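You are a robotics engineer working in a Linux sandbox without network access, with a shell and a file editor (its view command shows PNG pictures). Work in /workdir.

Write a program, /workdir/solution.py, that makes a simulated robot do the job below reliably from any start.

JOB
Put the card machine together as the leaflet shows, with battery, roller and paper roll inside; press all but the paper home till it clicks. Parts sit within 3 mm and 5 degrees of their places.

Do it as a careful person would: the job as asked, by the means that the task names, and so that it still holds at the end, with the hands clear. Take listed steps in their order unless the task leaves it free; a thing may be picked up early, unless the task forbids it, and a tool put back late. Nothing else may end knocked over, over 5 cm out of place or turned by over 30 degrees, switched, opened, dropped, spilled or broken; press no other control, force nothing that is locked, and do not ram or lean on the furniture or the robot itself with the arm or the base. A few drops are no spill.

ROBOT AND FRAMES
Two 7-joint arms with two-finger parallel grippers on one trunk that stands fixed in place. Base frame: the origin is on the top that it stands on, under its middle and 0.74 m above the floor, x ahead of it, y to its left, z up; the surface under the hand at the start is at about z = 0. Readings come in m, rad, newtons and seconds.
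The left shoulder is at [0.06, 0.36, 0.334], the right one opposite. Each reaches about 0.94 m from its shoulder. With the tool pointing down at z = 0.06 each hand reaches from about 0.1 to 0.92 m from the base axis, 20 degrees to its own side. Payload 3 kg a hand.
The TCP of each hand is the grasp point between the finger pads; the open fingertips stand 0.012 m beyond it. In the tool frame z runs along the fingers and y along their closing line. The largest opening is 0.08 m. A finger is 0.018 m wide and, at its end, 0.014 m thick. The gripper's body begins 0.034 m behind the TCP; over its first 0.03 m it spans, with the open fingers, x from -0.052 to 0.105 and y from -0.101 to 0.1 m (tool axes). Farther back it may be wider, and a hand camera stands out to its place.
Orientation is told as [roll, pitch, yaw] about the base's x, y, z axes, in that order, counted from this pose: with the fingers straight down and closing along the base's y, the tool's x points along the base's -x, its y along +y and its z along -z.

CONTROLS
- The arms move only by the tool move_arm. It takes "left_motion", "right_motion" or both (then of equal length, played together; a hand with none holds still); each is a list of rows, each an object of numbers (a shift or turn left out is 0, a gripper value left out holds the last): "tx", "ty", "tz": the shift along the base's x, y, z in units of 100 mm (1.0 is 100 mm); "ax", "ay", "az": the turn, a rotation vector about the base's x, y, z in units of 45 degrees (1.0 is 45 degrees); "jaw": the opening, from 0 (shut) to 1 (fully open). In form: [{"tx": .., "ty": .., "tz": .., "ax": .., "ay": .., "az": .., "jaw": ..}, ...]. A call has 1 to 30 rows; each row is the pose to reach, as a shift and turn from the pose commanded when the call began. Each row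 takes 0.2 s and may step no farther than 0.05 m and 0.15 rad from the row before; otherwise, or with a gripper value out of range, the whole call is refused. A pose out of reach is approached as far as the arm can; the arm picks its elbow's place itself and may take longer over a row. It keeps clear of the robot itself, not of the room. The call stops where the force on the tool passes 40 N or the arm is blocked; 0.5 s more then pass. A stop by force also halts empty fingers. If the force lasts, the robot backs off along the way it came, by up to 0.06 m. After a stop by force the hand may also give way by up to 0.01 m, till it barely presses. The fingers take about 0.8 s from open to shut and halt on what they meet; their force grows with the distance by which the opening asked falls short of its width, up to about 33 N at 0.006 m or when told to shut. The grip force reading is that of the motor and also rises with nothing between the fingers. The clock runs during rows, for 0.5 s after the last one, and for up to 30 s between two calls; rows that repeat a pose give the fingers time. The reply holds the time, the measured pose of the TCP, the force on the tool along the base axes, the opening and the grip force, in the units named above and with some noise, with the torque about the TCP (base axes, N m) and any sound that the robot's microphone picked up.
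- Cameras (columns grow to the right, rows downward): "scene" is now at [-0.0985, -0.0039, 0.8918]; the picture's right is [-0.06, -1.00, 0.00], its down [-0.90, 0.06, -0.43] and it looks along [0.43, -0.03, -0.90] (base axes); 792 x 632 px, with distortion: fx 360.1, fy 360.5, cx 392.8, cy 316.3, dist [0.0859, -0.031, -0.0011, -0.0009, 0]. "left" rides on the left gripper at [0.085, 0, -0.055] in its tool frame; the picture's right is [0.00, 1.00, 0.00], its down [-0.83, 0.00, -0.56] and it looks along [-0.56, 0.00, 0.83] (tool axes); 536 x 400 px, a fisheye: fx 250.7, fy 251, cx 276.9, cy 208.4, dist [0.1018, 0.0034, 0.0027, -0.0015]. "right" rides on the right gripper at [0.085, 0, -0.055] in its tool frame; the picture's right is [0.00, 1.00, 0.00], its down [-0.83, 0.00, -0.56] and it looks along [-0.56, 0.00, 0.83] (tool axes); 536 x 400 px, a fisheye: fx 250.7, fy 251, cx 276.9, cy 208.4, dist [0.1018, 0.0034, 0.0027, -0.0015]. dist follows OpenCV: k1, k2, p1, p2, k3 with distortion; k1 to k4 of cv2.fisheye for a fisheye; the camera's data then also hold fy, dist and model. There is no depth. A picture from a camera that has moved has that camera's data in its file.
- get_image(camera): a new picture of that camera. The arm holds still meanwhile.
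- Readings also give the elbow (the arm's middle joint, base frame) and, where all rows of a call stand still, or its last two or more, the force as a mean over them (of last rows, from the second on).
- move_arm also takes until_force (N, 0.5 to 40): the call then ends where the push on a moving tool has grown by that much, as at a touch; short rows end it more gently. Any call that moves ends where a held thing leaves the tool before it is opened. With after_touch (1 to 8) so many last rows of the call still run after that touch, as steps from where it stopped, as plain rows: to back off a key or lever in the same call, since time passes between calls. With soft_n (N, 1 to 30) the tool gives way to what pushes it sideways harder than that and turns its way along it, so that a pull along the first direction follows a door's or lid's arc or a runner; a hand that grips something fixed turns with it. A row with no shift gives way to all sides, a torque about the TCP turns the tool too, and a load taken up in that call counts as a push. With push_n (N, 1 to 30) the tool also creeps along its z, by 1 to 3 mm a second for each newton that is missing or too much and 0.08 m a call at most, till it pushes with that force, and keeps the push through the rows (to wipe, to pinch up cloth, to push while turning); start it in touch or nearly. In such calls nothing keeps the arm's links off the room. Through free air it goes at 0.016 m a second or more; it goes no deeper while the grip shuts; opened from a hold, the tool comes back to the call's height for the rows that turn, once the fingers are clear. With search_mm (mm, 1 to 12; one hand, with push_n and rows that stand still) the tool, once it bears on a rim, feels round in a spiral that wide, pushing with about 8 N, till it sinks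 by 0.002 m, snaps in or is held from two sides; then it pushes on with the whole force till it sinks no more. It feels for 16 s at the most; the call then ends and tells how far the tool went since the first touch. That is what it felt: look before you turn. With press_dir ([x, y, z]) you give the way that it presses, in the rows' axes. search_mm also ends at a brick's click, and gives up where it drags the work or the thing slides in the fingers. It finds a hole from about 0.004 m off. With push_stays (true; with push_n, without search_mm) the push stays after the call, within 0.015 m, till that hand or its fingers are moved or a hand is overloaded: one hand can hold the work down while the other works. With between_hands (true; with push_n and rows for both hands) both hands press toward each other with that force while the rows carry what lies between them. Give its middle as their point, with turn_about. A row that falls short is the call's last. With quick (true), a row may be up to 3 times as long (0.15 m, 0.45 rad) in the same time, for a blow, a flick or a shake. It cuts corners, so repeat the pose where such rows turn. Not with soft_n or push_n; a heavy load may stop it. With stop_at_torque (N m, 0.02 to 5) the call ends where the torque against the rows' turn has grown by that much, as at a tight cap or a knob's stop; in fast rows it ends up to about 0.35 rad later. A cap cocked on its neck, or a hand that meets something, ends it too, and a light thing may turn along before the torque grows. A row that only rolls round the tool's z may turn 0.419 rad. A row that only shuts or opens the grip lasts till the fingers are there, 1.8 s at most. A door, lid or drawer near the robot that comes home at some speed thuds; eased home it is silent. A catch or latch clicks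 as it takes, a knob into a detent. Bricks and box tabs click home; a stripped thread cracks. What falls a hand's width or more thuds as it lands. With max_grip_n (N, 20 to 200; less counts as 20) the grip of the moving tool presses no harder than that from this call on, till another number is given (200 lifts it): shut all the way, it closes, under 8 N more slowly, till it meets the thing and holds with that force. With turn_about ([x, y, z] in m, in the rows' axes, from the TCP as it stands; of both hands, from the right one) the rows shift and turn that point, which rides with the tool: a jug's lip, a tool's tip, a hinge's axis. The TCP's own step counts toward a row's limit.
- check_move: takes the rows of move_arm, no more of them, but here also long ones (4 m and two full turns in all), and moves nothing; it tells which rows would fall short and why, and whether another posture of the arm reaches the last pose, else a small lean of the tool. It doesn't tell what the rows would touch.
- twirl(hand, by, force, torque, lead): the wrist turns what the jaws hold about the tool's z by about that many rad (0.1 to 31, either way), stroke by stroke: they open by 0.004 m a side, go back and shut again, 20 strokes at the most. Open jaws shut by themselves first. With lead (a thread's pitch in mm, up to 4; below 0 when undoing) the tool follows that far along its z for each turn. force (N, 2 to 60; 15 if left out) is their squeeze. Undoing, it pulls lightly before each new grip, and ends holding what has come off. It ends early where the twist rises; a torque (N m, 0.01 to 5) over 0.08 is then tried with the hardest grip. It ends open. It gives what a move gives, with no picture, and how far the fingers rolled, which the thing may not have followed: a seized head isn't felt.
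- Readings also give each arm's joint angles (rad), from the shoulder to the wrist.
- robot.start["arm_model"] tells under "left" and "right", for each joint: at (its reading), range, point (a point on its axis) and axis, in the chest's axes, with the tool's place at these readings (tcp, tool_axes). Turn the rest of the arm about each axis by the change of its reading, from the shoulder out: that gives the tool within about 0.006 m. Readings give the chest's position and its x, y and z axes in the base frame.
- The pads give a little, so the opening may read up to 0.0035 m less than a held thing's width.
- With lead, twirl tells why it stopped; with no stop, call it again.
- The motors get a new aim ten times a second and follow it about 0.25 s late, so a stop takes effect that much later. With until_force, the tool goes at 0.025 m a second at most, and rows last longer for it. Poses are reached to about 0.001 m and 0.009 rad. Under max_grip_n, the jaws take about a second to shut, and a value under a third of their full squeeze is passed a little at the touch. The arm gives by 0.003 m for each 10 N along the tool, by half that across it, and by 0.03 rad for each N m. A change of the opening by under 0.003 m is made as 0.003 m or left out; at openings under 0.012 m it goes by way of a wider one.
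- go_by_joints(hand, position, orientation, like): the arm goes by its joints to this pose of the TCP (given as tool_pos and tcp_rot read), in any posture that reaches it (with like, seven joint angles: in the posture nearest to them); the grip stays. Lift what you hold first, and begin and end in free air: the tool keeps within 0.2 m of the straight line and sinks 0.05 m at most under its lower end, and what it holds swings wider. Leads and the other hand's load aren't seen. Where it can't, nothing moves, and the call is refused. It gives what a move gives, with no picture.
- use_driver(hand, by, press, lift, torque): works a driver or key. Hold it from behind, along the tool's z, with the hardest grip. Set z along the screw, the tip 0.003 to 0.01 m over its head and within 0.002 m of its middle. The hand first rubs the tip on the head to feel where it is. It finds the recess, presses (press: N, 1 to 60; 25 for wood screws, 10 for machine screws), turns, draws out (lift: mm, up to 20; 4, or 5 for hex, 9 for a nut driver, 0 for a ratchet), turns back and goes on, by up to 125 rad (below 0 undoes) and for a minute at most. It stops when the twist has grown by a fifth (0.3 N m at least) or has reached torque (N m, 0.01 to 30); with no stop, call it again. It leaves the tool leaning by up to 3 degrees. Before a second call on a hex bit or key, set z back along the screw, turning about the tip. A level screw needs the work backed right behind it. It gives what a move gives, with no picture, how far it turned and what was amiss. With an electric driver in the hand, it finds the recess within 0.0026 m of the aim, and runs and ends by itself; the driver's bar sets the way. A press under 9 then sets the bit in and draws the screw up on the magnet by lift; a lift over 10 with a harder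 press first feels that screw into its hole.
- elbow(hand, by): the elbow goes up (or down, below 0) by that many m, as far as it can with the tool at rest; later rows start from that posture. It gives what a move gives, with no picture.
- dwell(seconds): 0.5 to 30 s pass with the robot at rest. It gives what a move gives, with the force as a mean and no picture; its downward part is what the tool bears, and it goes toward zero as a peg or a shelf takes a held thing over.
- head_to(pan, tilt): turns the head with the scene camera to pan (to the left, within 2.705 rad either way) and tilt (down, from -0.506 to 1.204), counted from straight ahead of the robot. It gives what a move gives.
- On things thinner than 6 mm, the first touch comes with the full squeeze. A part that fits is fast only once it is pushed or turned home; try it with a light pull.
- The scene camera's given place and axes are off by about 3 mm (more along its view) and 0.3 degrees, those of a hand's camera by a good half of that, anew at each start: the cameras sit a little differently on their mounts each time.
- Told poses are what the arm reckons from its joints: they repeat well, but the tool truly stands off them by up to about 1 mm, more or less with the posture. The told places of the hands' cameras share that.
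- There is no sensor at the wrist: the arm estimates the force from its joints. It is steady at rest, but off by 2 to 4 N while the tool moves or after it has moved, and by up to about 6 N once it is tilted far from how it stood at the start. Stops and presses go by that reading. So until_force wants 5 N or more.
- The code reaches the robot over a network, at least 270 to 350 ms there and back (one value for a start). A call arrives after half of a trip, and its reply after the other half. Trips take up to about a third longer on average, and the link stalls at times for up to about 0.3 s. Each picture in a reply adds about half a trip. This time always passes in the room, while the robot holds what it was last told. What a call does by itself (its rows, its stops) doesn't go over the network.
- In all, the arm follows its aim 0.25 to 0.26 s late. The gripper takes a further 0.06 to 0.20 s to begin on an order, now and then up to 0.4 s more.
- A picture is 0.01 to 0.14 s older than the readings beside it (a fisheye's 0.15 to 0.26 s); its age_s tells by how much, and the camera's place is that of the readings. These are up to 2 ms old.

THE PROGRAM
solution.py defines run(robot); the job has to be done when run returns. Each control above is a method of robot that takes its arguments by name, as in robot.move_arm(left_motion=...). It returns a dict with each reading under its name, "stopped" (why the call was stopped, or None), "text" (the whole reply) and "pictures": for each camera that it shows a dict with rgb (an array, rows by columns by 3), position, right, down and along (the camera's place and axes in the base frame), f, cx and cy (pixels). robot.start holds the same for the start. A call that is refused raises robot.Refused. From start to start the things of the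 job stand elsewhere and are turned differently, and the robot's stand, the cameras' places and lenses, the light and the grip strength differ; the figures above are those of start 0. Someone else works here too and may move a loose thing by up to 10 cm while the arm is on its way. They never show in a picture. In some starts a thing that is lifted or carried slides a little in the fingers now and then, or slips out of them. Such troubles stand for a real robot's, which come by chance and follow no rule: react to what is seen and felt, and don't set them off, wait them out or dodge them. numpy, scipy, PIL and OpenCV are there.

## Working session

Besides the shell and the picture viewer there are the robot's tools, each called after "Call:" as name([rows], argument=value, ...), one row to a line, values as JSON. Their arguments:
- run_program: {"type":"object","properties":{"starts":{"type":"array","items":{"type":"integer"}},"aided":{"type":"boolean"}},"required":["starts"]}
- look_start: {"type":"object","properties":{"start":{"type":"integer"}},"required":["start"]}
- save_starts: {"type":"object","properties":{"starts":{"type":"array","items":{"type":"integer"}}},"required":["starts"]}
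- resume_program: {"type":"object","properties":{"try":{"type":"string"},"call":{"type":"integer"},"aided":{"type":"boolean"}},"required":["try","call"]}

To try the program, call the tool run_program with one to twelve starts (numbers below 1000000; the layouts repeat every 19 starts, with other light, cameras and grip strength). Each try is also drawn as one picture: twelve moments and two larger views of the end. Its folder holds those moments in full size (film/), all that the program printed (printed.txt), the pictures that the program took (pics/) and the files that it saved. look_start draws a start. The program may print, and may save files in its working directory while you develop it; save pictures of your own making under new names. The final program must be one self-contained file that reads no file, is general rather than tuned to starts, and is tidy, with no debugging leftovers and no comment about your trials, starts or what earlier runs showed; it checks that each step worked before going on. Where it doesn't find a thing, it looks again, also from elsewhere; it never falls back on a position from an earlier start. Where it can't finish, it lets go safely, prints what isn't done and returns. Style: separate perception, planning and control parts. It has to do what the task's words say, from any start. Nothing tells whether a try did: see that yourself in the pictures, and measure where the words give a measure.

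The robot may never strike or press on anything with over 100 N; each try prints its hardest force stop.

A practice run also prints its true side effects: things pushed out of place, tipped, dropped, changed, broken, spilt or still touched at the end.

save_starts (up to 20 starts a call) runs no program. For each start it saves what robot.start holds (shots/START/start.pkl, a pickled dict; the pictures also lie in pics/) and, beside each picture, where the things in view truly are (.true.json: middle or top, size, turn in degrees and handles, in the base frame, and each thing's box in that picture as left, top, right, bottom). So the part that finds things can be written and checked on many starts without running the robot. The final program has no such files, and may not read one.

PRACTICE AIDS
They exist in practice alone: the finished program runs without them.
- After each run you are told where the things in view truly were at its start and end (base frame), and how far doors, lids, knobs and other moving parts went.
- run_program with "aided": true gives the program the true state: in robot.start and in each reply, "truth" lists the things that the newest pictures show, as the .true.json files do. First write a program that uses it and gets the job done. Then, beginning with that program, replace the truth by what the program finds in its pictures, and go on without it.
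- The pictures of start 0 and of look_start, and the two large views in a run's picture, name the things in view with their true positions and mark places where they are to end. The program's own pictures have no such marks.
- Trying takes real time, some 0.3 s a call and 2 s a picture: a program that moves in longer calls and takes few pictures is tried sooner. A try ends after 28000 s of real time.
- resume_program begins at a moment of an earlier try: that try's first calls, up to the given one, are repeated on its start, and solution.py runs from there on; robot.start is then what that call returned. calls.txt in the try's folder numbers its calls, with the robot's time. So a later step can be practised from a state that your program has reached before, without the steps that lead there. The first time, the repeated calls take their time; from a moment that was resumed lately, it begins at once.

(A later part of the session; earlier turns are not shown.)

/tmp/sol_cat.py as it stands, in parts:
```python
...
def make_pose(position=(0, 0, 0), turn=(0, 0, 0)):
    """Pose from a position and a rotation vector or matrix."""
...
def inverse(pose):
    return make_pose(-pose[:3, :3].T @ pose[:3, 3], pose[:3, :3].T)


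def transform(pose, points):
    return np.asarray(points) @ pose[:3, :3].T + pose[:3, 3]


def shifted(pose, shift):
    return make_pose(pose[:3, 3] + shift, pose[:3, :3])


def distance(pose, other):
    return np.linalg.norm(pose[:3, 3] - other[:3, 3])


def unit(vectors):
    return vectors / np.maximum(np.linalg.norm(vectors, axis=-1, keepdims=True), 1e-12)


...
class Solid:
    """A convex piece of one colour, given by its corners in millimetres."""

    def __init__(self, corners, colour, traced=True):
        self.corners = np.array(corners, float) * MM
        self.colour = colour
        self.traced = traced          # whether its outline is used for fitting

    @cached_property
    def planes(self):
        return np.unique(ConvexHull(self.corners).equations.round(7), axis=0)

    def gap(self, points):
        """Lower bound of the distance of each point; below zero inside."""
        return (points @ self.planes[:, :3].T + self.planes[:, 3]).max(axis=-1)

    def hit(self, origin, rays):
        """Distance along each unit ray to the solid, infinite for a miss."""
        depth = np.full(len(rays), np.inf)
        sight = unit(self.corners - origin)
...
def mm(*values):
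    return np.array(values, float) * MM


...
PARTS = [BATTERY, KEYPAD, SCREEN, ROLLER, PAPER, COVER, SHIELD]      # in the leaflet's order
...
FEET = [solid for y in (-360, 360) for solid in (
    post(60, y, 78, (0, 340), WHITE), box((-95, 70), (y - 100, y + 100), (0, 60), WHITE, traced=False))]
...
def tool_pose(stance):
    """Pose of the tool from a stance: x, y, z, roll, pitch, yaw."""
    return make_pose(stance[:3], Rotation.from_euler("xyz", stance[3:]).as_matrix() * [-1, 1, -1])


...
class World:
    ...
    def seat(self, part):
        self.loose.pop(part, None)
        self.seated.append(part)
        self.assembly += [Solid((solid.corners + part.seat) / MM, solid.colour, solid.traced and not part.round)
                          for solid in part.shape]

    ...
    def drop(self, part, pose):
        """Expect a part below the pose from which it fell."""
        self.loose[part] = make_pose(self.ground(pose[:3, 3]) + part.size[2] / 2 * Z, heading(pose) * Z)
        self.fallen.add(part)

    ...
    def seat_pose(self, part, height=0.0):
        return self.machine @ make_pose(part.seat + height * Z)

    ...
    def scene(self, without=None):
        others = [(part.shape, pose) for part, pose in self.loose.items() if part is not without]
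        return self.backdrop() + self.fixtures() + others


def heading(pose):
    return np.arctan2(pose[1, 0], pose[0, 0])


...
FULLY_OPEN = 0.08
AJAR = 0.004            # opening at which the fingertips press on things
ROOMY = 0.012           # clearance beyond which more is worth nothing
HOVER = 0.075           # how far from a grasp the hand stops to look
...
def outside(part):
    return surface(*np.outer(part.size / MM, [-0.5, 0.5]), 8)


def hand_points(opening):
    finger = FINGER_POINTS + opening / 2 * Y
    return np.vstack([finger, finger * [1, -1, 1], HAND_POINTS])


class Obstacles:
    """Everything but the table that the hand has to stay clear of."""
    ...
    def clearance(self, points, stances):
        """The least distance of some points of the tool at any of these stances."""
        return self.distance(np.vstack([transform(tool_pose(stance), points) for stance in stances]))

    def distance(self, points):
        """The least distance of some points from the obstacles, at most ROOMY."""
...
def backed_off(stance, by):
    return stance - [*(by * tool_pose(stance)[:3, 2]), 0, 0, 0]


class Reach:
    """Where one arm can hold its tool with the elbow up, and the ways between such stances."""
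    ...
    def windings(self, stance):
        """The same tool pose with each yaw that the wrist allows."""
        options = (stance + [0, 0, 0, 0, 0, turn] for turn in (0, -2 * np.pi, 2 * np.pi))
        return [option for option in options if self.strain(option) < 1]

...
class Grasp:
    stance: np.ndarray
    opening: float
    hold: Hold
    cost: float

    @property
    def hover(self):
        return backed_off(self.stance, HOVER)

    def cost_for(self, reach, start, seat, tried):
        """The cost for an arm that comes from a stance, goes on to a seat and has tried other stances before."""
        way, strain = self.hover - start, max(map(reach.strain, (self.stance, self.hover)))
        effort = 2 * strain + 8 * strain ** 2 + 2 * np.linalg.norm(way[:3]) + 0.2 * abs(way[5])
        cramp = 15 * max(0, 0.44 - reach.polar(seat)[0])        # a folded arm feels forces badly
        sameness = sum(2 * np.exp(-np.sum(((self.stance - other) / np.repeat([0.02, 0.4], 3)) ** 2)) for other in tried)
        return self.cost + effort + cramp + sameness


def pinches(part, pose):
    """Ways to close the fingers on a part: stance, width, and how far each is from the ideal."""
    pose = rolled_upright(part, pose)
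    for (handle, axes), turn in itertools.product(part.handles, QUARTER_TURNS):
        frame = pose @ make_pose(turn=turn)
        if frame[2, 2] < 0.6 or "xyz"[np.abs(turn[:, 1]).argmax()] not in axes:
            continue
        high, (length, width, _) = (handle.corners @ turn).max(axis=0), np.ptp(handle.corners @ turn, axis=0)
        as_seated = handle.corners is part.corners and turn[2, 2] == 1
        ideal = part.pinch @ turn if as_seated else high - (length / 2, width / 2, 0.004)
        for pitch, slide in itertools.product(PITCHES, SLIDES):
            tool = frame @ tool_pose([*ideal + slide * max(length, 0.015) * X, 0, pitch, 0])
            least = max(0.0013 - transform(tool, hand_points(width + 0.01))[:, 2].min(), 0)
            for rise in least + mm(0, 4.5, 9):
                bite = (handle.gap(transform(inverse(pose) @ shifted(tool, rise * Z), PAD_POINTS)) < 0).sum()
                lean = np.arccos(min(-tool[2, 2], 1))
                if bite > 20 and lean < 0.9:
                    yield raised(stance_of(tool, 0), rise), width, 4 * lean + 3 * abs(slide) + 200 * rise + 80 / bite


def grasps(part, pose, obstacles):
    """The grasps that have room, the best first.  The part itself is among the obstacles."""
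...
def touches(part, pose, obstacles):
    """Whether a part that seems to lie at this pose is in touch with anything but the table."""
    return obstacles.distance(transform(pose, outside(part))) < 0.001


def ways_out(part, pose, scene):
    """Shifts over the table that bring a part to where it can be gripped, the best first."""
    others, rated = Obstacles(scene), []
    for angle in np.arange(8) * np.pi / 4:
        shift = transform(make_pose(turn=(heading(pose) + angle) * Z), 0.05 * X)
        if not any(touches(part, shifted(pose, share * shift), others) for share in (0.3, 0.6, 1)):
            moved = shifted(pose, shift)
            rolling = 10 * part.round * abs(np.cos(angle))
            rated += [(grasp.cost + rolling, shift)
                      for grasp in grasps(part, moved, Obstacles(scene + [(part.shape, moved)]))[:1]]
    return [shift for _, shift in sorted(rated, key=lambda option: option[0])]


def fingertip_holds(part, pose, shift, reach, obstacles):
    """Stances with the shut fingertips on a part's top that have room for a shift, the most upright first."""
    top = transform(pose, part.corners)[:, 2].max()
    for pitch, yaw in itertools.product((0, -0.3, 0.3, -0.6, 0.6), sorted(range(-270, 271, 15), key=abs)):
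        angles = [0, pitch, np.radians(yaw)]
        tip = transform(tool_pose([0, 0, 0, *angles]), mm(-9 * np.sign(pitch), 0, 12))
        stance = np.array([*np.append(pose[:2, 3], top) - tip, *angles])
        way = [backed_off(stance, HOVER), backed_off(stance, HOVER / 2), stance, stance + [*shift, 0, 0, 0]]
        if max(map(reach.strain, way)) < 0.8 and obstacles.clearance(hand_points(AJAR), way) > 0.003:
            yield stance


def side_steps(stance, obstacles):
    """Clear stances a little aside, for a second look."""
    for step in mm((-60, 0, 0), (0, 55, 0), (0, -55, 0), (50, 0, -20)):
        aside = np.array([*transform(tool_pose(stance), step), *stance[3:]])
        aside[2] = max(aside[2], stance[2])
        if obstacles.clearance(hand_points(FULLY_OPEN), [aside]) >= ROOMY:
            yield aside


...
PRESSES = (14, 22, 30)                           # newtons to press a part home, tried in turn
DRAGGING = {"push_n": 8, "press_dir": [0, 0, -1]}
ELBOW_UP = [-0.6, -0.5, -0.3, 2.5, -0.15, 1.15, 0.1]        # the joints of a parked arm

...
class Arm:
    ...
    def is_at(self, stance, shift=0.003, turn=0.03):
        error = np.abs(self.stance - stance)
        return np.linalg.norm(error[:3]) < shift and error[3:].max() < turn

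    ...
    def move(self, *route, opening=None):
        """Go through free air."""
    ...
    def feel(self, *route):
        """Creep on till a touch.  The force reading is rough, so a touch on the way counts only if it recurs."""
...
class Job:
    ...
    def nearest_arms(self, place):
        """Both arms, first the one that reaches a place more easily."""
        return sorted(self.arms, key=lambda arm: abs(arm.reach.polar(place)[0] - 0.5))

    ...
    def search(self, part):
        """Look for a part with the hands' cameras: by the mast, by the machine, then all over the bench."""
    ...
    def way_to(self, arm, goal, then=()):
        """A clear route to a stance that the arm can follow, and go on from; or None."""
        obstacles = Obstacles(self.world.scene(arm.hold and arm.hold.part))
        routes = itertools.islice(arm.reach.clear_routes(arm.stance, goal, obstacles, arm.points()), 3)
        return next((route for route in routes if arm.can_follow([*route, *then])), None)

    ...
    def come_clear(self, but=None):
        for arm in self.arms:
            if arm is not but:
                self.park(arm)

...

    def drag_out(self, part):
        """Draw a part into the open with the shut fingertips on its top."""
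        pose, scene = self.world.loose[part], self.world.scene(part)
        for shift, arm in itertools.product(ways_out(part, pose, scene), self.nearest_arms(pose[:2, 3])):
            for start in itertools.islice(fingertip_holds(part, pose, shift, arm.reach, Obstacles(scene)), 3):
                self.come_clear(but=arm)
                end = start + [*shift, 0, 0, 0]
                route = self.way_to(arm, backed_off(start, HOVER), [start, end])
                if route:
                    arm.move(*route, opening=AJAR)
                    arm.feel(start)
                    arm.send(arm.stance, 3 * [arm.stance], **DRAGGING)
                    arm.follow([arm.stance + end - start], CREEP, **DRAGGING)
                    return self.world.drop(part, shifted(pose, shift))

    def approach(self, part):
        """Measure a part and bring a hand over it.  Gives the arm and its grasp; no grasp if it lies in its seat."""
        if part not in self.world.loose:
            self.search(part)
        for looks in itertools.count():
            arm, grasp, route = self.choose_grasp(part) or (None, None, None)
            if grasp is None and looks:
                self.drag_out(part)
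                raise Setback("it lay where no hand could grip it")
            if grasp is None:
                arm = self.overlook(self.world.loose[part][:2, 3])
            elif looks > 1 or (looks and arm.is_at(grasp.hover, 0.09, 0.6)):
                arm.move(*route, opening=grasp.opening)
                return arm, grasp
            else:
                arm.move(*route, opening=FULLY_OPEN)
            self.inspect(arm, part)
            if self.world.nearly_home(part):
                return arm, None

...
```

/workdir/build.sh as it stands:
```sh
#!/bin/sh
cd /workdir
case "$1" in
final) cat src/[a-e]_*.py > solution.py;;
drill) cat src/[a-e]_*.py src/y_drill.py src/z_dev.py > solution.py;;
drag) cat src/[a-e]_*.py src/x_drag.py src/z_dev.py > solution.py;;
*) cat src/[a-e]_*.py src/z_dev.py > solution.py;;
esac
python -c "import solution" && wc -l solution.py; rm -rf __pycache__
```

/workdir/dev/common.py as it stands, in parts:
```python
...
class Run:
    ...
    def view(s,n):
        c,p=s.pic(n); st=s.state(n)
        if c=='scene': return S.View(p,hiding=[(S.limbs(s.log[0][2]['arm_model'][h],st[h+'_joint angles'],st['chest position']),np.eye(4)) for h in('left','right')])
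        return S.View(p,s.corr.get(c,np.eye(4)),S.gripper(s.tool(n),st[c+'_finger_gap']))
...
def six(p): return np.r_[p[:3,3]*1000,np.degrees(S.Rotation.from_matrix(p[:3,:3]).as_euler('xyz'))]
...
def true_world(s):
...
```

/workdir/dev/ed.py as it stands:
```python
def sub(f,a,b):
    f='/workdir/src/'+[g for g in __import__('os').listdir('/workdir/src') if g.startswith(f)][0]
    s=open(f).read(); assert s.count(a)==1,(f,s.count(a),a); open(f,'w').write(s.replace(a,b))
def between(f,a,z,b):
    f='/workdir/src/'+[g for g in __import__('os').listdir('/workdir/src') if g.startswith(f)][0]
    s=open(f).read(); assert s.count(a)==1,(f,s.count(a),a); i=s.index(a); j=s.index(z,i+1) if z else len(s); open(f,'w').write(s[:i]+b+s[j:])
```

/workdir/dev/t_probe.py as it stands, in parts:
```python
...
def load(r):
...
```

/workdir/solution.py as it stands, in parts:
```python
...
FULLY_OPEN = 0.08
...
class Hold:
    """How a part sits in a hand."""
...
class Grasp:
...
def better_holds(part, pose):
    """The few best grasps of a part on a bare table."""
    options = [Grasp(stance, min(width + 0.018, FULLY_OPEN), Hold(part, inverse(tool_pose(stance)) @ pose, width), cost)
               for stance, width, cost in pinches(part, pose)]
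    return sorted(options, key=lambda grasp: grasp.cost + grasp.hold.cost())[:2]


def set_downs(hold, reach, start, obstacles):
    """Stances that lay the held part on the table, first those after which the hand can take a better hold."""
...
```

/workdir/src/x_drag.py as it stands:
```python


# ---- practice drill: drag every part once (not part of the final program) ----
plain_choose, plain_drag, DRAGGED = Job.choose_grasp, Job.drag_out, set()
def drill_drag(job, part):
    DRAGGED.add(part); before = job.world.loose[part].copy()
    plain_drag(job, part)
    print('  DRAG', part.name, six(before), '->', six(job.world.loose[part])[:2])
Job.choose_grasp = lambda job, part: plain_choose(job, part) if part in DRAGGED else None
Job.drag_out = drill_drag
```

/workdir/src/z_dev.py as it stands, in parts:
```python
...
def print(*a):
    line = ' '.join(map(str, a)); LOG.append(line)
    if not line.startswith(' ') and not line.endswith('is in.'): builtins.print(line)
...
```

```bash
cd /workdir/dev && cat > t_mc2.py <<'E'
from common import *
from sol import *
import time
# parts that have rolled or slid up against something
seed=int(sys.argv[1]); rng=np.random.default_rng(seed); N=0; BAD=[]; t0=time.time()
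for s in range(seed%2,19,2):
    st,w=true_world(s); R={h:Reach(st['arm_model'][h],st['chest position']) for h in('left','right')}
    for part in PARTS:
        p0=w.loose[part]; k=0
        while k<(8 if part.round else 4):
            o=Obstacles(w.scene(part)+[(FEET,np.eye(4))]); o.things=o.things[:-4]
            a=rng.uniform(0,6.283); share=rng.uniform(0,1)**2
            c=p0[:3,3]+share*(w.seat_pose(part)-p0)[:3,3]*[1,1,0]
            p=make_pose(c,a*Z); d=p[:3,0]
            if not part.round: p=p@make_pose(turn=rng.uniform(0,6.3)*Z)
            if o.distance(transform(p,outside(part)))<.001: continue
            for i in range(int(rng.uniform(0,.3 if part.round else .1)/.002)):
                q=shifted(p,.002*d)
                if o.distance(transform(q,outside(part)))<.0: break
                p=q
            if not(-.04<p[0,3]<.7 and abs(p[1,3])<.53): continue
            k+=1; N+=1; w.loose[part]=p
            G=grasps(part,p,Obstacles(w.scene()))
            O=[1 for g in G for h in R for x in R[h].windings(g.stance)]
            if not O: print(s,part.name,six(p).round()[[0,1,5]],len(G),flush=True); BAD.append((s,PARTS.index(part),p))
        w.seat(part)
print(len(BAD),N,time.time()-t0); pickle.dump(BAD,open(f'bad{seed}.pkl','wb'))
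E
(OMP_NUM_THREADS=1 timeout 560 python t_mc2.py 0 > /tmp/m0.txt &  OMP_NUM_THREADS=1 timeout 560 python t_mc2.py 1 > /tmp/m1.txt; wait); cat /tmp/m0.txt /tmp/m1.txt
```

```text
0 roller [544. 172.  38.] 0
0 paper roll [ 148. -311. -125.] 0
4 roller [  71.  -24. -143.] 0
4 roller [  73.  -33. -125.] 0
4 roller [  70.   -2. -139.] 0
6 roller [541. -93. -25.] 0
6 roller [534. -36.  44.] 0
6 roller [533.  37.  48.] 0
```

```bash
cd /workdir/dev && python - <<'E'
s=open('t_mc2.py').read()
s=s.replace("""            G=grasps(part,p,Obstacles(w.scene()))
            O=[1 for g in G for h in R for x in R[h].windings(g.stance)]
""","""            ob=Obstacles(w.scene()); G=[]
            O=any(ob.clearance(hand_points(min(wd+.006,.08)),[backed_off(x,b) for b in (0,.02,.045,HOVER)])>.0007 and any(R[h].windings(x) for h in R) for x,wd,c in pinches(part,p))
""").replace("p0=w.loose[part]; k=0","p0=w.loose[part]; k=0; it=0").replace("while k<(8 if part.round else 4):","while k<(8 if part.round else 4) and it<60:\n            it+=1")
open('t_mc2.py','w').write(s)
E
(OMP_NUM_THREADS=1 timeout 560 python t_mc2.py 0 > /tmp/m0.txt &  OMP_NUM_THREADS=1 timeout 560 python t_mc2.py 1 > /tmp/m1.txt; wait); cat /tmp/m0.txt /tmp/m1.txt; ps aux --sort=-%cpu | head -5
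```

```text
0 roller [544. 172.  38.] 0
0 paper roll [ 148. -311. -125.] 0
4 roller [  71.  -24. -143.] 0
4 roller [  73.  -33. -125.] 0
4 roller [  70.   -2. -139.] 0
6 roller [541. -93. -25.] 0
6 roller [534. -36.  44.] 0
6 roller [533.  37.  48.] 0
6 paper roll [ 62. -23. 169.] 0
8 paper roll [  67.   -8. -173.] 0
8 paper roll [  68.  -31. -178.] 0
8 paper roll [ 56. -38. 159.] 0
10 roller [ 256. -238.  -23.] 0
10 roller [ 173. -357. -110.] 0
10 roller [ 137. -318. -129.] 0
10 paper roll [ 150. -307. -110.] 0
14 roller [ 170. -405. -168.] 0
14 paper roll [ 70.  -1. 160.] 0
18 roller [502. -33. -10.] 0
18 roller [493. -63. -31.] 0
20 355 125.33397006988525
9 roller [129. 286. 124.] 0
11 roller [ 63.  46. 153.] 0
11 roller [ 78.  51. 138.] 0
11 roller [149.  31.  37.] 0
11 roller [  84.  -51. -129.] 0
13 roller [ 145. -246. -159.] 0
13 roller [ 316. -118.   88.] 0
13 paper roll [110. 266. 159.] 0
17 roller [110. 282. 157.] 0
9 315 101.3060691356659
USER       PID %CPU %MEM    VSZ   RSS TTY      STAT START   TIME COMMAND
root       706  0.7  0.0      0     0 ?        I    05:48   3:28 [kdamond.0]
root         1  0.6  0.3  66440 13744 ?        S<Ll 05:45   2:40 /process_api --firecracker-init --addr 0.0.0.0:2024 --max-ws-buffer-size 32768 --block-local-connections --log-vsock-port 5002 --control-vsock-port 5001 --listen-vsock-port 2024 --tcp-readiness-only --auth-required
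root        43  0.0  0.0      0     0 ?        SN   05:45   0:15 [khugepaged]
```

```bash
cd /workdir/dev && cat > e3.py <<'E'
from ed import *
between('d','def ways_out(','def side_steps(','''def ways_out(part, pose, scene):
    """Shifts over the table that bring a part to where it can be gripped, the best first."""
    others, rated = Obstacles(scene), []
    for angle in np.arange(16) * np.pi / 8:
        shift = transform(make_pose(turn=(heading(pose) + angle) * Z), 0.05 * X)
        if not any(touches(part, shifted(pose, share * shift), others) for share in (0.5, 1)):
            moved, rolling = shifted(pose, shift), 5 * part.round * abs(np.cos(angle))
            rated += [(grasp.cost + rolling, shift)
                      for grasp in grasps(part, moved, Obstacles(scene + [(part.shape, moved)]))[:1]]
    return [shift for _, shift in sorted(rated, key=lambda option: option[0])]


def nudges(part, pose, scene):
    """Strokes of the shut fingers, as start and end, that push a part out of a tight spot."""
    others, points = Obstacles(scene), hand_points(0)
    for aside, shift in itertools.product(mm(0, -18, 18), ways_out(part, pose, scene)):
        for pitch, yaw in itertools.product((0, -0.3, 0.3, -0.6, 0.6), np.radians(range(-180, 180, 15))):
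            start = np.array([*(pose[:3, 3] + aside * unit(np.cross(Z, shift)))[:2], 0, 0, pitch, yaw])
            start[2] = 0.002 - transform(tool_pose(start), points)[:, 2].min()
            while part.body.gap(transform(inverse(pose) @ tool_pose(start), points)).min() < 0.003:
                start[:3] -= 0.002 * unit(shift)
            end = start + [*shift, 0, 0, 0]
            if others.clearance(points, [backed_off(start, HOVER), start, (start + end) / 2, end]) > 0.0015:
                yield start, end


''')
sub('d','''AJAR = 0.004            # opening at which the fingertips press on things
''','')
sub('a','''    @cached_property
    def corners(self):
        return self.handles[0][0].corners
''','''    @property
    def body(self):
        return self.handles[0][0]

    @property
    def corners(self):
        return self.body.corners
''')
sub('d','handle.corners is part.corners and','handle is part.body and')
sub('e','''DRAGGING = {"push_n": 8, "press_dir": [0, 0, -1]}
''','')
sub('e','self.drag_out(part)','self.nudge(part)')
between('e','    def drag_out(','    def approach(','''    def nudge(self, part):
        """Push a part into the open, if a hand can get behind it."""
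        pose = self.world.loose[part]
        strokes = ((arm, start, start + end - begin) for begin, end in nudges(part, pose, self.world.scene(part))
                   for arm in self.nearest_arms(begin) for start in arm.reach.windings(begin))
        for arm, start, end in itertools.islice(strokes, 30):
            self.come_clear(but=arm)
            route = self.way_to(arm, backed_off(start, HOVER), [start, end])
            if route:
                arm.move(*route, opening=0)
                arm.feel(start)
                if arm.is_at(start):
                    arm.feel(end)
                return self.world.drop(part, shifted(pose, (arm.stance - start)[:3]))

''')
E
python e3.py; cat > t_nudge.py <<'E'
from common import *
from sol import *
import time
for s,i,p in pickle.load(open(f'bad{sys.argv[1]}.pkl','rb')):
    st,w=true_world(s); R={h:Reach(st['arm_model'][h],st['chest position']) for h in('left','right')}
    for q in PARTS[:i]: w.seat(q)
    part=PARTS[i]; w.loose[part]=p; t=time.time()
    n=next(((h,x,b-a) for a,b in nudges(part,p,w.scene(part)) for h in R for x in R[h].windings(a)),None)
    print(s,part.name,six(p).round()[[0,1,5]],n and (n[0],(n[1]*[1e3,1e3,1e3,57.3,57.3,57.3]).round(),(n[2][:2]*1e3).round()),round(time.time()-t),'' if n else len(ways_out(part,p,w.scene(part))),flush=True)
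E
(OMP_NUM_THREADS=1 timeout 560 python t_nudge.py 0 > /tmp/m0.txt &  OMP_NUM_THREADS=1 timeout 560 python t_nudge.py 1 > /tmp/m1.txt; wait); cat /tmp/m0.txt /tmp/m1.txt
```

```text
0 roller [544. 172.  38.] ('right', array([560., 177.,  26.,   0., -34.,   0.]), array([-48., -13.])) 8 
0 paper roll [ 148. -311. -125.] None 10 2
4 roller [  71.  -24. -143.] None 19 7
4 roller [  73.  -33. -125.] ('left', array([  72.,  -54.,   26.,    0.,  -34., -225.]), array([42., 27.])) 17 
4 roller [  70.   -2. -139.] None 18 6
6 roller [541. -93. -25.] ('left', array([546., -99.,  26.,   0., -34., -15.]), array([-34.,  37.])) 6 
6 roller [534. -36.  44.] ('left', array([549., -30.,  26.,   0., -34.,   0.]), array([-47., -18.])) 6 
6 roller [533.  37.  48.] ('left', array([540.,  44.,  26.,   0., -34.,  30.]), array([-34., -37.])) 7 
6 paper roll [ 62. -23. 169.] None 44 8
8 paper roll [  67.   -8. -173.] None 51 8
8 paper roll [  68.  -31. -178.] None 54 8
8 paper roll [ 56. -38. 159.] None 45 8
10 roller [ 256. -238.  -23.] ('left', array([ 256., -193.,   14.,    0.,    0., -180.]), array([-20., -46.])) 10 
10 roller [ 173. -357. -110.] ('left', array([ 185., -343.,   26.,    0.,  -34., -165.]), array([ 37., -34.])) 8 
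10 roller [ 137. -318. -129.] None 2 1
10 paper roll [ 150. -307. -110.] None 4 1
14 roller [ 170. -405. -168.] ('right', array([ 181., -420.,   26.,    0.,  -34.,  180.]), array([41., 28.])) 10 
9 roller [129. 286. 124.] None 14 6
11 roller [ 63.  46. 153.] ('right', array([ 51.,  62.,  26.,   0., -34., 210.]), array([47., 16.])) 16 
11 roller [ 78.  51. 138.] ('right', array([ 59.,  58.,  26.,   0., -34., 225.]), array([ 47., -17.])) 14 
11 roller [149.  31.  37.] ('left', array([ 160.,  -14.,   14.,    0.,    0., -180.]), array([-12.,  48.])) 8 
11 roller [  84.  -51. -129.] ('left', array([  66.,  -60.,   26.,    0.,  -34., -210.]), array([44., 24.])) 12 
13 roller [ 145. -246. -159.] ('left', array([ 159., -233.,   26.,    0.,  -34., -180.]), array([ 34., -36.])) 7 
13 roller [ 316. -118.   88.] ('left', array([ 324.,  -99.,   26.,    0.,  -34., -180.]), array([-20., -46.])) 2 
13 paper roll [110. 266. 159.] None 7 1
17 roller [110. 282. 157.] None 0 0
```

```bash
cd /workdir/dev && cat > e4.py <<'E'
from ed import *
between('d','def nudges(','def side_steps(','''def nudges(part, pose, scene):
    """Strokes of the shut fingers, as start and end, that push a part out of a tight spot."""
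    others, points = Obstacles(scene), hand_points(0)
    tips, backs = points[points[:, 2] > -0.01], np.arange(0.07, 0, -0.002)
    for aside, shift in itertools.product(mm(0, -15, 15, -27, 27), ways_out(part, pose, scene)):
        ahead = unit(shift)
        for pitch, yaw in itertools.product((0, -0.35, 0.35, 0.7), np.radians(range(-180, 180, 15))):
            start = np.array([*(pose[:3, 3] + aside * np.cross(Z, ahead))[:2], 0, 0, pitch, yaw])
            start[2] = 0.002 - transform(tool_pose(start), points)[:, 2].min()
            swept = transform(tool_pose(start), tips) - backs[:, None, None] * ahead
            hits = part.body.gap(transform(inverse(pose), swept)).min(axis=1) < 0
            if hits.any():
                start[:3] -= (backs[hits][0] + 0.005) * ahead
                end = start + [*shift, 0, 0, 0]
                if others.clearance(points, [backed_off(start, HOVER), start, (start + end) / 2, end]) > 0.0015:
                    yield start, end


''')
E
python e4.py; (OMP_NUM_THREADS=1 timeout 560 python t_nudge.py 0 > /tmp/m0.txt 2>&1 &  OMP_NUM_THREADS=1 timeout 560 python t_nudge.py 1 > /tmp/m1.txt 2>&1; wait); cat /tmp/m0.txt /tmp/m1.txt
```

```text
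0 roller [544. 172.  38.] ('left', array([555., 192.,  17.,   0., -20.,   0.]), array([-25., -44.])) 7 
0 paper roll [ 148. -311. -125.] None 10 2
4 roller [  71.  -24. -143.] None 14 7
4 roller [  73.  -33. -125.] ('left', array([  74.,  -64.,   17.,    0.,  -20., -240.]), array([42., 27.])) 12 
4 roller [  70.   -2. -139.] None 12 6
6 roller [541. -93. -25.] ('left', array([545., -48.,  17.,   0., -20.,   0.]), array([-21., -45.])) 5 
6 roller [534. -36.  44.] ('left', array([543., -14.,  17.,   0., -20.,   0.]), array([-20., -46.])) 5 
6 roller [533.  37.  48.] ('right', array([540.,  57.,  17.,   0.,  40., 180.]), array([-17., -47.])) 7 
6 paper roll [ 62. -23. 169.] None 37 8
8 paper roll [  67.   -8. -173.] None 31 8
8 paper roll [  68.  -31. -178.] None 38 8
8 paper roll [ 56. -38. 159.] None 36 8
10 roller [ 256. -238.  -23.] ('left', array([ 255., -202.,   17.,    0.,  -20.,  -45.]), array([-20., -46.])) 7 
10 roller [ 173. -357. -110.] None 7 4
10 roller [ 137. -318. -129.] None 2 1
10 paper roll [ 150. -307. -110.] None 4 1
14 roller [ 170. -405. -168.] None 12 7
14 paper roll [ 70.  -1. 160.] None 38 9
18 roller [502. -33. -10.] ('left', array([492.,  -6.,  17.,   0., -20., -15.]), array([ -9., -49.])) 7 
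18 roller [493. -63. -31.] ('left', array([500., -19.,  17.,   0., -20.,   0.]), array([ -7., -49.])) 7 
9 roller [129. 286. 124.] None 13 6
11 roller [ 63.  46. 153.] ('right', array([47., 57., 17.,  0., 40., 15.]), array([47., 16.])) 12 
11 roller [ 78.  51. 138.] ('left', array([ 107.,   46.,   17.,    0.,  -20., -165.]), array([-37.,  34.])) 11 
11 roller [149.  31.  37.] ('left', array([ 160.,  -13.,   14.,    0.,    0., -180.]), array([-12.,  48.])) 7 
11 roller [  84.  -51. -129.] ('left', array([  63.,  -60.,   17.,    0.,  -20., -210.]), array([ 48., -14.])) 10 
13 roller [ 145. -246. -159.] None 7 3
13 roller [ 316. -118.   88.] None 7 3
13 paper roll [110. 266. 159.] None 4 1
17 roller [110. 282. 157.] None 0 0
```

```bash
cd /workdir && python - <<'E'
import glob,re
for f in sorted(glob.glob('runs/0*/dev.txt')):
    L=open(f).read().split('\n')
    for i,l in enumerate(L):
        m=re.match(r'The (roller|paper roll): (it slipped|DRILL)',l)
        if m:
            k=m[1][:3]; pos=re.findall(r'\[([-\d., ]+)\]',L[i-1])[:1] if 'slip' in m[2] else ''
            nxt=[re.search(k+r':\S+',x)[0] for x in L[i+1:i+9] if re.search(k+r':\S+',x)][:2]
            prev=[re.search(k+r':\S+',x)[0] for x in L[:i] if re.search(k+r':\S+',x)][-1:]
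            print(f[5:16],k,m[2],prev,pos,re.findall(r'row \d+',L[i-1])[:1],nxt)
E
ls runs/*/dev.txt | wc -l; cat runs/*/dev.txt | grep "slipped out" | sort | uniq -c
```

```text
008_start17 pap it slipped ['pap:0.83@175,151,164'] ['0.1753, 0.1511, 0.0654'] ['row 4'] ['pap:0.48@174,150,165', 'pap:0.80@174,151,164']
013_start39 rol DRILL ['rol:0.93@473,65,22']  [] ['rol:0.59@475,50,15', 'rol:0.92@475,50,15']
013_start41 pap DRILL ['pap:0.88@243,-126,88']  [] ['pap:0.73@398,-62,90', 'pap:0.99@381,-61,89']
013_start42 rol DRILL ['rol:0.89@138,82,152']  [] []
013_start43 pap DRILL ['pap:0.95@418,-45,124']  [] ['pap:0.78@421,-14,135', 'pap:0.99@419,-13,131']
013_start45 rol DRILL ['rol:0.90@271,197,-1']  [] []
013_start45 pap DRILL ['pap:1.00@351,186,27']  [] ['pap:0.46@552,226,30', 'pap:0.94@551,226,33']
013_start47 rol DRILL ['rol:0.90@273,74,112']  [] ['rol:0.52@303,27,117', 'rol:0.93@302,28,112']
013_start48 rol DRILL ['rol:0.87@211,-220,132']  [] ['rol:0.50@278,-167,92', 'rol:0.33@277,-169,97']
013_start49 rol DRILL ['rol:0.95@199,140,96']  [] ['rol:0.39@282,107,58', 'rol:0.95@280,106,54']
014_start40 rol DRILL ['rol:0.91@466,-83,118']  [] ['rol:0.62@414,23,134', 'rol:0.87@414,22,132']
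014_start42 rol DRILL ['rol:0.90@138,81,152']  [] []
014_start46 pap DRILL ['pap:1.00@166,-113,70']  [] ['pap:0.78@310,23,89', 'pap:1.00@311,22,86']
014_start49 rol DRILL ['rol:0.88@159,136,53']  [] ['rol:0.32@466,183,44', 'rol:0.90@463,181,38']
014_start50 pap it slipped ['pap:0.90@445,-135,9'] ['0.3852, -0.053, 0.1027'] ['row 5'] ['pap:0.44@415,-85,15', 'pap:0.94@412,-81,9']
014_start52 rol DRILL ['rol:0.88@394,-433,33']  [] ['rol:0.51@385,-177,61', 'rol:0.92@386,-177,64']
014_start52 pap DRILL ['pap:0.99@169,-38,-4']  [] ['pap:0.21@542,-141,0']
014_start53 pap DRILL ['pap:1.00@210,-296,-4']  [] ['pap:0.55@482,-22,166', 'pap:0.91@480,-23,170']
014_start56 pap DRILL ['pap:1.00@398,-121,129']  [] ['pap:0.22@486,-140,150', 'pap:0.95@485,-144,145']
015_start37 pap it slipped ['pap:0.96@358,-150,129'] ['0.3618, -0.0302, 0.0665'] ['row 5'] ['pap:0.55@368,-96,151', 'pap:1.00@366,-95,144']
015_start37 pap it slipped ['pap:1.00@366,-95,144'] ['0.3659, -0.0955, 0.0647'] ['row 4'] ['pap:0.56@369,-93,151', 'pap:0.97@366,-96,144']
77
     11 The battery: it slipped out of the fingers.
      4 The keypad: it slipped out of the fingers.
      4 The paper roll: it slipped out of the fingers.
     10 The printer cover: it slipped out of the fingers.
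     10 The privacy shield: it slipped out of the fingers.
      2 The screen: it slipped out of the fingers.
```

```bash
cd /workdir && sed -i 's/drag_out/nudge/g' src/x_drag.py && ./build.sh drag
```

```text
1829 solution.py
```

Call:
run_program(starts=[11,6,37,13,15], aided=true)

```text
start 11: the program ran to its end; ended at 804 s after 181 calls; force stops 0; side effects: none; picture: runs/017_start11/film.png
truly, at the start (base frame, m): thermal paper roll middle [0.183, -0.256, 0.015], turned -14.0 degrees; card machine battery middle [0.087, -0.019, 0.006], turned 149.0 degrees; card machine keypad middle [0.089, 0.214, 0.011], turned -63.0 degrees; card machine screen middle [0.367, 0.134, 0.01], turned -20.0 degrees; printer roller middle [0.109, 0.023, 0.004], turned -173.0 degrees; printer cover middle [0.373, -0.289, 0.02], turned 48.0 degrees; privacy shield middle [0.416, -0.143, 0.022], turned 19.0 degrees; leaflet middle [0.581, 0.057, 0.133], turned -90.0 degrees
truly, at the end (base frame, m): thermal paper roll middle [0.183, -0.256, 0.015], turned -14.0 degrees; card machine battery middle [0.065, -0.031, 0.006], turned 141.0 degrees; card machine keypad middle [0.089, 0.214, 0.011], turned -63.0 degrees; card machine screen middle [0.367, 0.134, 0.01], turned -20.0 degrees; printer roller middle [0.109, 0.023, 0.004], turned -173.0 degrees; printer cover middle [0.373, -0.289, 0.02], turned 48.0 degrees; privacy shield middle [0.416, -0.143, 0.022], turned 19.0 degrees
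The battery: it lay where no hand could grip it.
The battery: it lay where no hand could grip it.
The battery: it lay where no hand could grip it.
The battery: it lay where no hand could grip it.
The battery: it lay where no hand could grip it.
The battery: it lay where no hand could grip it.
The battery: it lay where no hand could grip it.
The battery: it lay where no hand could grip it.
The battery: it lay where no hand could grip it.
The battery: it lay where no hand could grip it.
The battery: it lay where no hand could grip it.
The battery: it lay where no hand could grip it.
Not done: battery, keypad, screen, roller, paper roll, printer cover, privacy shield.
cpu 559 calls 181

start 6: the program ran to its end; ended at 1091 s after 354 calls; force stops 0; side effects: none; picture: runs/017_start6/film.png
truly, at the start (base frame, m): thermal paper roll middle [0.181, -0.062, 0.015], turned -80.0 degrees; card machine battery middle [0.497, 0.028, 0.006], turned -74.0 degrees; card machine keypad middle [0.402, 0.269, 0.011], turned -123.0 degrees; card machine screen middle [0.145, 0.173, 0.01], turned -7.0 degrees; printer roller middle [0.497, -0.075, 0.004], turned -114.0 degrees; printer cover middle [0.385, -0.218, 0.02], turned 31.0 degrees; privacy shield middle [0.188, -0.218, 0.022], turned -106.0 degrees; leaflet middle [0.649, -0.073, 0.133], turned -90.0 degrees; card machine body middle [0.321, 0.05, 0.017], turned -90.0 degrees
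truly, at the end (base frame, m): card machine keypad middle [0.266, 0.05, 0.027], turned -90.0 degrees; card machine screen middle [0.329, 0.05, 0.026], turned -90.0 degrees; printer cover middle [0.385, 0.05, 0.036], turned -90.0 degrees; privacy shield middle [0.27, 0.05, 0.038], turned -90.0 degrees
The battery: it lay where no hand could grip it.
The keypad: it lay where no hand could grip it.
The screen: it lay where no hand could grip it.
The roller: it lay where no hand could grip it.
The paper roll: it lay where no hand could grip it.
The printer cover: it lay where no hand could grip it.
The privacy shield: it lay where no hand could grip it.
The card machine is together.
cpu 658 calls 354

start 37: the program ran to its end; ended at 1205 s after 409 calls; force stops 0; side effects: none; picture: runs/017_start37/film.png
truly, at the start (base frame, m): thermal paper roll middle [0.398, -0.121, 0.015], turned 39.0 degrees; card machine battery middle [0.1, -0.035, 0.006], turned 90.0 degrees; card machine keypad middle [0.336, 0.329, 0.011], turned 64.0 degrees; card machine screen middle [0.383, 0.215, 0.01], turned 51.0 degrees; printer roller middle [0.421, -0.02, 0.004], turned 14.0 degrees; printer cover middle [0.398, -0.303, 0.02], turned -114.0 degrees; privacy shield middle [0.204, -0.24, 0.022], turned 10.0 degrees; leaflet middle [0.599, 0.074, 0.133], turned -88.0 degrees
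truly, at the end (base frame, m): card machine keypad middle [0.215, 0.05, 0.027], turned -90.0 degrees; card machine screen middle [0.278, 0.05, 0.026], turned -90.0 degrees; printer cover middle [0.334, 0.05, 0.036], turned -90.0 degrees; privacy shield middle [0.219, 0.05, 0.038], turned -90.0 degrees
The battery: it lay where no hand could grip it.
The battery: it has slid too far in the fingers.
The keypad: it lay where no hand could grip it.
The screen: it lay where no hand could grip it.
The roller: it lay where no hand could grip it.
The paper roll: it lay where no hand could grip it.
The printer cover: it lay where no hand could grip it.
The privacy shield: it lay where no hand could grip it.
The card machine is together.
cpu 646 calls 409

start 13: the program ran to its end; ended at 1207 s after 368 calls; force stops 0; side effects: none; picture: runs/017_start13/film.png
truly, at the start (base frame, m): thermal paper roll middle [0.299, 0.256, 0.015], turned -122.0 degrees; card machine battery middle [0.13, 0.123, 0.006], turned 110.0 degrees; card machine keypad middle [0.49, 0.08, 0.011], turned -55.0 degrees; card machine screen middle [0.207, 0.229, 0.01], turned -80.0 degrees; printer roller middle [0.313, -0.184, 0.004], turned 78.0 degrees; printer cover middle [0.131, -0.189, 0.02], turned -158.0 degrees; privacy shield middle [0.54, -0.177, 0.022], turned -50.0 degrees; leaflet middle [0.666, 0.115, 0.133], turned -92.0 degrees
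truly, at the end (base frame, m): card machine keypad middle [0.266, 0.051, 0.027], turned -90.0 degrees; card machine screen middle [0.329, 0.05, 0.026], turned -90.0 degrees; printer cover middle [0.385, 0.05, 0.036], turned -90.0 degrees; privacy shield middle [0.27, 0.051, 0.038], turned -90.0 degrees
The battery: it lay where no hand could grip it.
The keypad: it lay where no hand could grip it.
The screen: it lay where no hand could grip it.
The roller: it lay where no hand could grip it.
The paper roll: it lay where no hand could grip it.
The printer cover: it lay where no hand could grip it.
The printer cover: it slipped out of the fingers.
The privacy shield: it lay where no hand could grip it.
The card machine is together.
cpu 619 calls 368

start 15: the program ran to its end; ended at 1136 s after 359 calls; force stops 0; side effects: none; picture: runs/017_start15/film.png
truly, at the start (base frame, m): thermal paper roll middle [0.21, -0.297, 0.015], turned 86.0 degrees; card machine battery middle [0.125, -0.052, 0.006], turned -143.0 degrees; card machine keypad middle [0.256, 0.206, 0.011], turned 110.0 degrees; card machine screen middle [0.403, 0.236, 0.01], turned 72.0 degrees; printer roller middle [0.439, -0.148, 0.004], turned -153.0 degrees; printer cover middle [0.254, -0.188, 0.02], turned -79.0 degrees; privacy shield middle [0.452, -0.225, 0.022], turned 36.0 degrees; leaflet middle [0.613, 0.114, 0.133], turned -99.0 degrees; card machine body middle [0.321, 0.05, 0.017], turned -90.0 degrees
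truly, at the end (base frame, m): card machine keypad middle [0.265, 0.05, 0.027], turned -90.0 degrees; card machine screen middle [0.328, 0.05, 0.026], turned -90.0 degrees; printer cover middle [0.384, 0.05, 0.036], turned -90.0 degrees; privacy shield middle [0.269, 0.05, 0.038], turned -90.0 degrees
The battery: it lay where no hand could grip it.
The keypad: it lay where no hand could grip it.
The screen: it lay where no hand could grip it.
The roller: it lay where no hand could grip it.
The paper roll: it lay where no hand could grip it.
The printer cover: it lay where no hand could grip it.
The privacy shield: it lay where no hand could grip it.
The card machine is together.
cpu 640 calls 359
```

```bash
cd /workdir; grep -E "DRAG|tumbled|TOUCH" runs/017_start11/dev.txt | cut -c1-170 | head -14; for r in 6 37 13; do echo; grep -A5 "DRAG " runs/017_start$r/dev.txt | grep -E "DRAG|tumbled" | cut -c1-140; done
```

```text
  #40 tumbled [  87.3  -18.3    6.    -0.    -0.  -121.3] tilt 0 0.84 84.0 ([0.087, -0.019, 0.006], -121.0, 0)
  DRAG battery [  87.34  -18.28    6.     -0.     -0.   -121.31] -> [ 61.04 -60.87]
  #57 tumbled [  62.4  -31.3    3.1   -1.3    1.2 -129.6] tilt 2 0.92 134 ([0.065, -0.031, 0.006], -129.0, 0)
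  DRAG battery [  62.43  -31.32    3.09   -1.25    1.19 -129.64] -> [ 62.43 -31.32]
  #69 tumbled [  64.9  -30.4    6.     0.     0.  -128.3] tilt 0 0.82 127.19999999999999 ([0.065, -0.031, 0.006], -129.0, 0)
  DRAG battery [  64.87  -30.35    6.      0.      0.   -128.31] -> [ 64.87 -30.35]
  #81 tumbled [  64.8  -30.7    6.     0.     0.  -128.6] tilt 0 0.79 115.19999999999999 ([0.065, -0.031, 0.006], -129.0, 0)
  DRAG battery [  64.79  -30.68    6.      0.      0.   -128.59] -> [ 64.79 -30.68]
  #93 tumbled [  62.7  -31.     3.6   -1.1    1.4 -129.6] tilt 2 0.84 108 ([0.065, -0.031, 0.006], -129.0, 0)
  DRAG battery [  62.73  -31.03    3.61   -1.08    1.4  -129.55] -> [ 62.73 -31.03]
  #105 tumbled [  64.7  -30.4    6.     0.     0.  -128.7] tilt 0 0.81 122.39999999999999 ([0.065, -0.031, 0.006], -129.0, 0)
  DRAG battery [  64.71  -30.42    6.      0.      0.   -128.69] -> [ 64.71 -30.42]
  #117 tumbled [  64.7  -30.6    6.     0.     0.  -128.5] tilt 0 0.82 127.19999999999999 ([0.065, -0.031, 0.006], -129.0, 0)
  DRAG battery [  64.72  -30.64    6.      0.      0.   -128.47] -> [ 64.72 -30.64]

  DRAG battery [496.1   27.27   5.99  -0.     0.    16.35] -> [464.28  66.23]
  #61 tumbled [472.1  63.    5.6   0.4  -1.5  26.6] tilt 2 1.0 279 ([0.472, 0.063, 0.006], 27.0, 0)
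  DRAG keypad [401.34 268.78  10.12  -0.     0.   -33.  ] -> [443.33 241.74]
  #107 tumbled [442.5 249.2  10.2   0.    0.  -26.1] tilt 0 0.94 1164.0 ([0.443, 0.249, 0.011], -26.0, 0)
  DRAG screen [144.8  173.53  10.09   0.     0.    82.77] -> [138.54 124.43]
  #151 tumbled [131.3 127.7  10.1   0.    0.   74.5] tilt 0 0.98 594.0 ([0.131, 0.128, 0.01], 75.0, 0)
  DRAG roller [497.74 -74.97   4.5    0.    -0.   155.14] -> [ 476.6  -119.96]
  #194 tumbled [ 485.5 -116.6    4.5   -0.    -0.   -14.9] tilt 0 0.92 200.4 ([0.485, -0.117, 0.004], -15.0, 0)
  DRAG paper roll [180.5  -61.39  15.     0.     0.    10.13] -> [171.58 -12.26]
  #241 tumbled [185.3 -11.5  15.   -0.    0.   11.2] tilt 0 0.94 253.2 ([0.186, -0.012, 0.015], 11.0, 7)
  DRAG printer cover [ 385.32 -217.71   20.     -0.      0.    121.49] -> [ 411.34 -260.49]
  #289 tumbled [ 415.6 -263.    20.     0.     0.   125.3] tilt 0 0.77 331.2 ([0.415, -0.263, 0.02], 125.0, 0)
  DRAG privacy shield [ 187.38 -216.7    21.99    0.     -0.    -16.17] -> [ 237.06 -211.14]
  #332 tumbled [ 188.8 -217.    22.     0.     0.   -16.3] tilt 0 0.97 465.59999999999997 ([0.189, -0.217, 0.022], -16.0, 0)

  DRAG battery [ 99.17 -33.92   5.99  -0.    -0.   179.95] -> [149.21 -34.03]
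  #57 tumbled [ 146.1  -34.8    4.9   -1.3    1.6 -179. ] tilt 2 0.94 207 ([0.147, -0.035, 0.006], -179.0, 0)
  DRAG keypad [334.69 329.12  10.14   0.    -0.   154.05] -> [284.8  331.53]
  DRAG screen [381.87 215.    10.08   0.    -0.   141.44] -> [342.95 245.9 ]
  #182 tumbled [345.4 238.3  10.1  -0.    0.  149.7] tilt 0 0.98 661.1999999999999 ([0.345, 0.238, 0.01], 150.0, 0)
  DRAG roller [420.07 -19.04   4.5    0.    -0.   104.65] -> [371.9  -31.87]
  #224 tumbled [405.3  41.2   4.5   0.   -0.  104.3] tilt 0 0.94 210.0 ([0.406, 0.041, 0.005], 104.0, 44)
  DRAG paper roll [ 397.34 -120.54   15.      0.     -0.    129.11] -> [ 358.93 -151.52]
  #292 tumbled [ 357.5 -141.3   15.     0.     0.   120.3] tilt 0 0.98 296.4 ([0.357, -0.142, 0.015], 120.0, 7)
  DRAG printer cover [ 398.17 -302.14   20.      0.      0.    -23.51] -> [ 444.34 -283.92]
  #343 tumbled [ 436.8 -286.    20.    -0.     0.   -11.9] tilt 0 0.84 424.8 ([0.437, -0.287, 0.02], -12.0, 0)
  DRAG privacy shield [ 203.85 -238.89   21.99   -0.     -0.     99.7 ] -> [ 215.08 -190.57]
  #386 tumbled [ 203.6 -238.    22.    -0.    -0.    99.6] tilt 0 0.95 480.0 ([0.204, -0.239, 0.022], 100.0, 0)

  DRAG battery [ 130.61  123.22    6.      0.     -0.   -159.95] -> [ 83.5  105.96]
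  #55 tumbled [  90.1  119.8    6.    -0.    -0.  -179.3] tilt 0 0.9 247.2 ([0.09, 0.12, 0.006], -180.0, 0)
  DRAG keypad [489.63  79.07  10.12   0.     0.    34.89] -> [480.24  29.98]
  #101 tumbled [478.1  37.8  10.2   0.    0.   39.7] tilt 0 0.95 1190.3999999999999 ([0.478, 0.038, 0.011], 40.0, 0)
  DRAG screen [206.92 229.45  10.1   -0.    -0.     9.77] -> [195.35 180.95]
  #146 tumbled [217.6 185.7  10.2   0.    0.   14.9] tilt 0 0.99 650.4 ([0.218, 0.186, 0.01], 15.0, 0)
  DRAG roller [ 312.68 -184.38    4.5     0.     -0.    167.57] -> [ 301.48 -233.64]
  #192 tumbled [ 300.3 -230.1    4.5    0.    -0.   -14.4] tilt 0 0.88 182.4 ([0.301, -0.229, 0.004], 165.0, 0)
  DRAG paper roll [298.59 256.26  15.     0.    -0.   148.51] -> [272.4  213.72]
  #241 tumbled [259.6 228.6  15.   -0.   -0.  140.8] tilt 0 0.97 253.2 ([0.26, 0.228, 0.015], -39.0, 9)
  DRAG printer cover [ 130.7  -189.82   20.      0.      0.    -68.2 ] -> [  95.98 -154.17]
  #283 tumbled [ 105.1 -147.4   20.    -0.     0.   -57.7] tilt 0 0.81 364.8 ([0.106, -0.147, 0.02], -58.0, 0)
  DRAG privacy shield [ 540.35 -176.68   21.99    0.     -0.     40.71] -> [ 490.56 -172.24]
  #345 tumbled [ 499.8 -177.4   22.     0.    -0.    32. ] tilt 0 0.94 586.8 ([0.5, -0.178, 0.022], 32.0, 0)
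```

```bash
cd /workdir/dev && cat > e5.py <<'E'
from ed import *
between('d','def better_holds(','def set_downs(','''def better_holds(part, pose):
    """The best grasp of a part on a bare table, and the next if it is nearly as good."""
    options = []
    for stance, width, cost in pinches(part, pose):
        hold = Hold(part, inverse(tool_pose(stance)) @ pose, width)
        options.append(Grasp(stance, min(width + 0.018, FULLY_OPEN), hold, cost + hold.cost()))
    options.sort(key=lambda grasp: grasp.cost)
    return [grasp for grasp in options[:2] if grasp.cost < options[0].cost + 1.5]


''')
E
python e5.py; (OMP_NUM_THREADS=1 timeout 500 python t_flip.py 0 2 4 6 > /tmp/m0.txt 2>&1 &  OMP_NUM_THREADS=1 timeout 500 python t_flip.py 1 3 12 15 > /tmp/m1.txt 2>&1; wait); cat /tmp/m0.txt /tmp/m1.txt; cd ..; ./build.sh final; awk 'length>120{print FILENAME": "FNR": "length}' src/[a-e]*.py; python -m pyflakes solution.py; python -m pycodestyle --max-line-length=120 solution.py | head; ./build.sh
```

```text
0 keypad  l28/s0.0>(0.34,0.20,5s) l17/s0.0>(0.34,0.16,1s)drop23 l1/s0.2 21s
0 screen  r29/s0.0>(0.42,0.16,4s) l25/s0.0>(0.42,0.16,1s) l9/s0.0>(0.46,0.20,1s) l1/s0.0 25s
0 roller  l12/s0.4>(0.38,0.12,0s)drop1 l2/s0.0 3s
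2 paper rol  r18/s0.0>(0.46,-0.08,1s)drop27 r1/s0.0 7s
2 privacy s  r29/s0.0>(0.50,-0.20,5s) r8/s0.0>(0.46,-0.24,2s) r1/s0.0 44s
4 keypad  l28/s0.1>(0.22,0.28,6s) r26/s0.0>(0.30,0.20,3s) r9/s0.0>(0.38,0.24,3s) r1/s0.0 32s
4 paper rol  r10/s0.1>(0.38,-0.24,1s) r1/s0.0 7s
4 printer c  r32/s0.0>(0.38,-0.16,5s) r8/s0.0>(0.42,-0.20,1s) r1/s0.0 28s
4 privacy s  r30/s0.0>(0.50,-0.20,1s) r10/s0.0>(0.50,-0.20,2s) r1/s0.1 45s
6 battery  r46/s0.0>(0.22,0.16,3s) l32/s0.0>(0.30,0.32,5s) r11/s0.9>(0.26,0.24,1s)drop3 r1/s0.0 24s
6 paper rol  l26/s0.0>(0.30,-0.20,1s) r9/s0.0>(0.46,-0.12,1s) r1/s0.0 12s
1 screen  r32/s0.6>(0.42,0.28,5s) l25/s0.0>(0.42,0.32,1s) l9/s0.0>(0.42,0.36,1s) l1/s0.0 27s
1 paper rol  l9/s0.0>(0.42,0.20,1s) l1/s0.0 7s
1 printer c  r29/s0.0>(0.46,-0.16,5s) r11/s0.0>(0.46,-0.16,1s)drop2 r1/s0.0 26s
3 battery  l46/s0.0>(0.34,0.16,2s) l32/s0.2>(0.38,0.20,5s) l19/s0.0>(0.34,0.16,1s)drop31 l2/s0.2 24s
3 screen  l29/s0.0>(0.50,0.20,3s) l9/s0.0>(0.46,0.24,1s) l1/s0.0 17s
3 printer c  r30/s0.0>(0.26,0.08,3s) r9/s0.4>(0.22,0.08,1s) r2/s0.2 24s
12 battery  l35/s0.2>(0.38,0.36,2s)drop6 l19/s0.0>(0.38,0.28,1s)drop31 l2/s0.1 14s
12 screen  l30/s0.0>(0.38,0.16,6s) l17/s0.0>(0.38,0.16,1s)drop23 l1/s0.0 24s
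12 roller  r13/s0.0>(0.50,-0.36,0s)drop11 r2/s0.0 3s
12 paper rol  NONE 2s
12 printer c  r28/s0.0>(0.34,-0.40,6s) r11/s0.2>(0.38,-0.36,1s)drop2 r2/s0.0 21s
15 battery  l32/s0.0>(0.34,-0.16,5s) r25/s0.0>(0.42,-0.32,2s) r11/s0.4>(0.42,-0.40,1s)drop1 r1/s0.0 25s
15 privacy s  r29/s0.0>(0.46,-0.32,7s) r13/s0.0>(0.42,-0.24,2s)drop10 r1/s0.0 47s
1762 solution.py
src/a_shapes.py: 189: 121
1822 solution.py
python3.13: No module named pyflakes
python3.13: No module named pycodestyle
```

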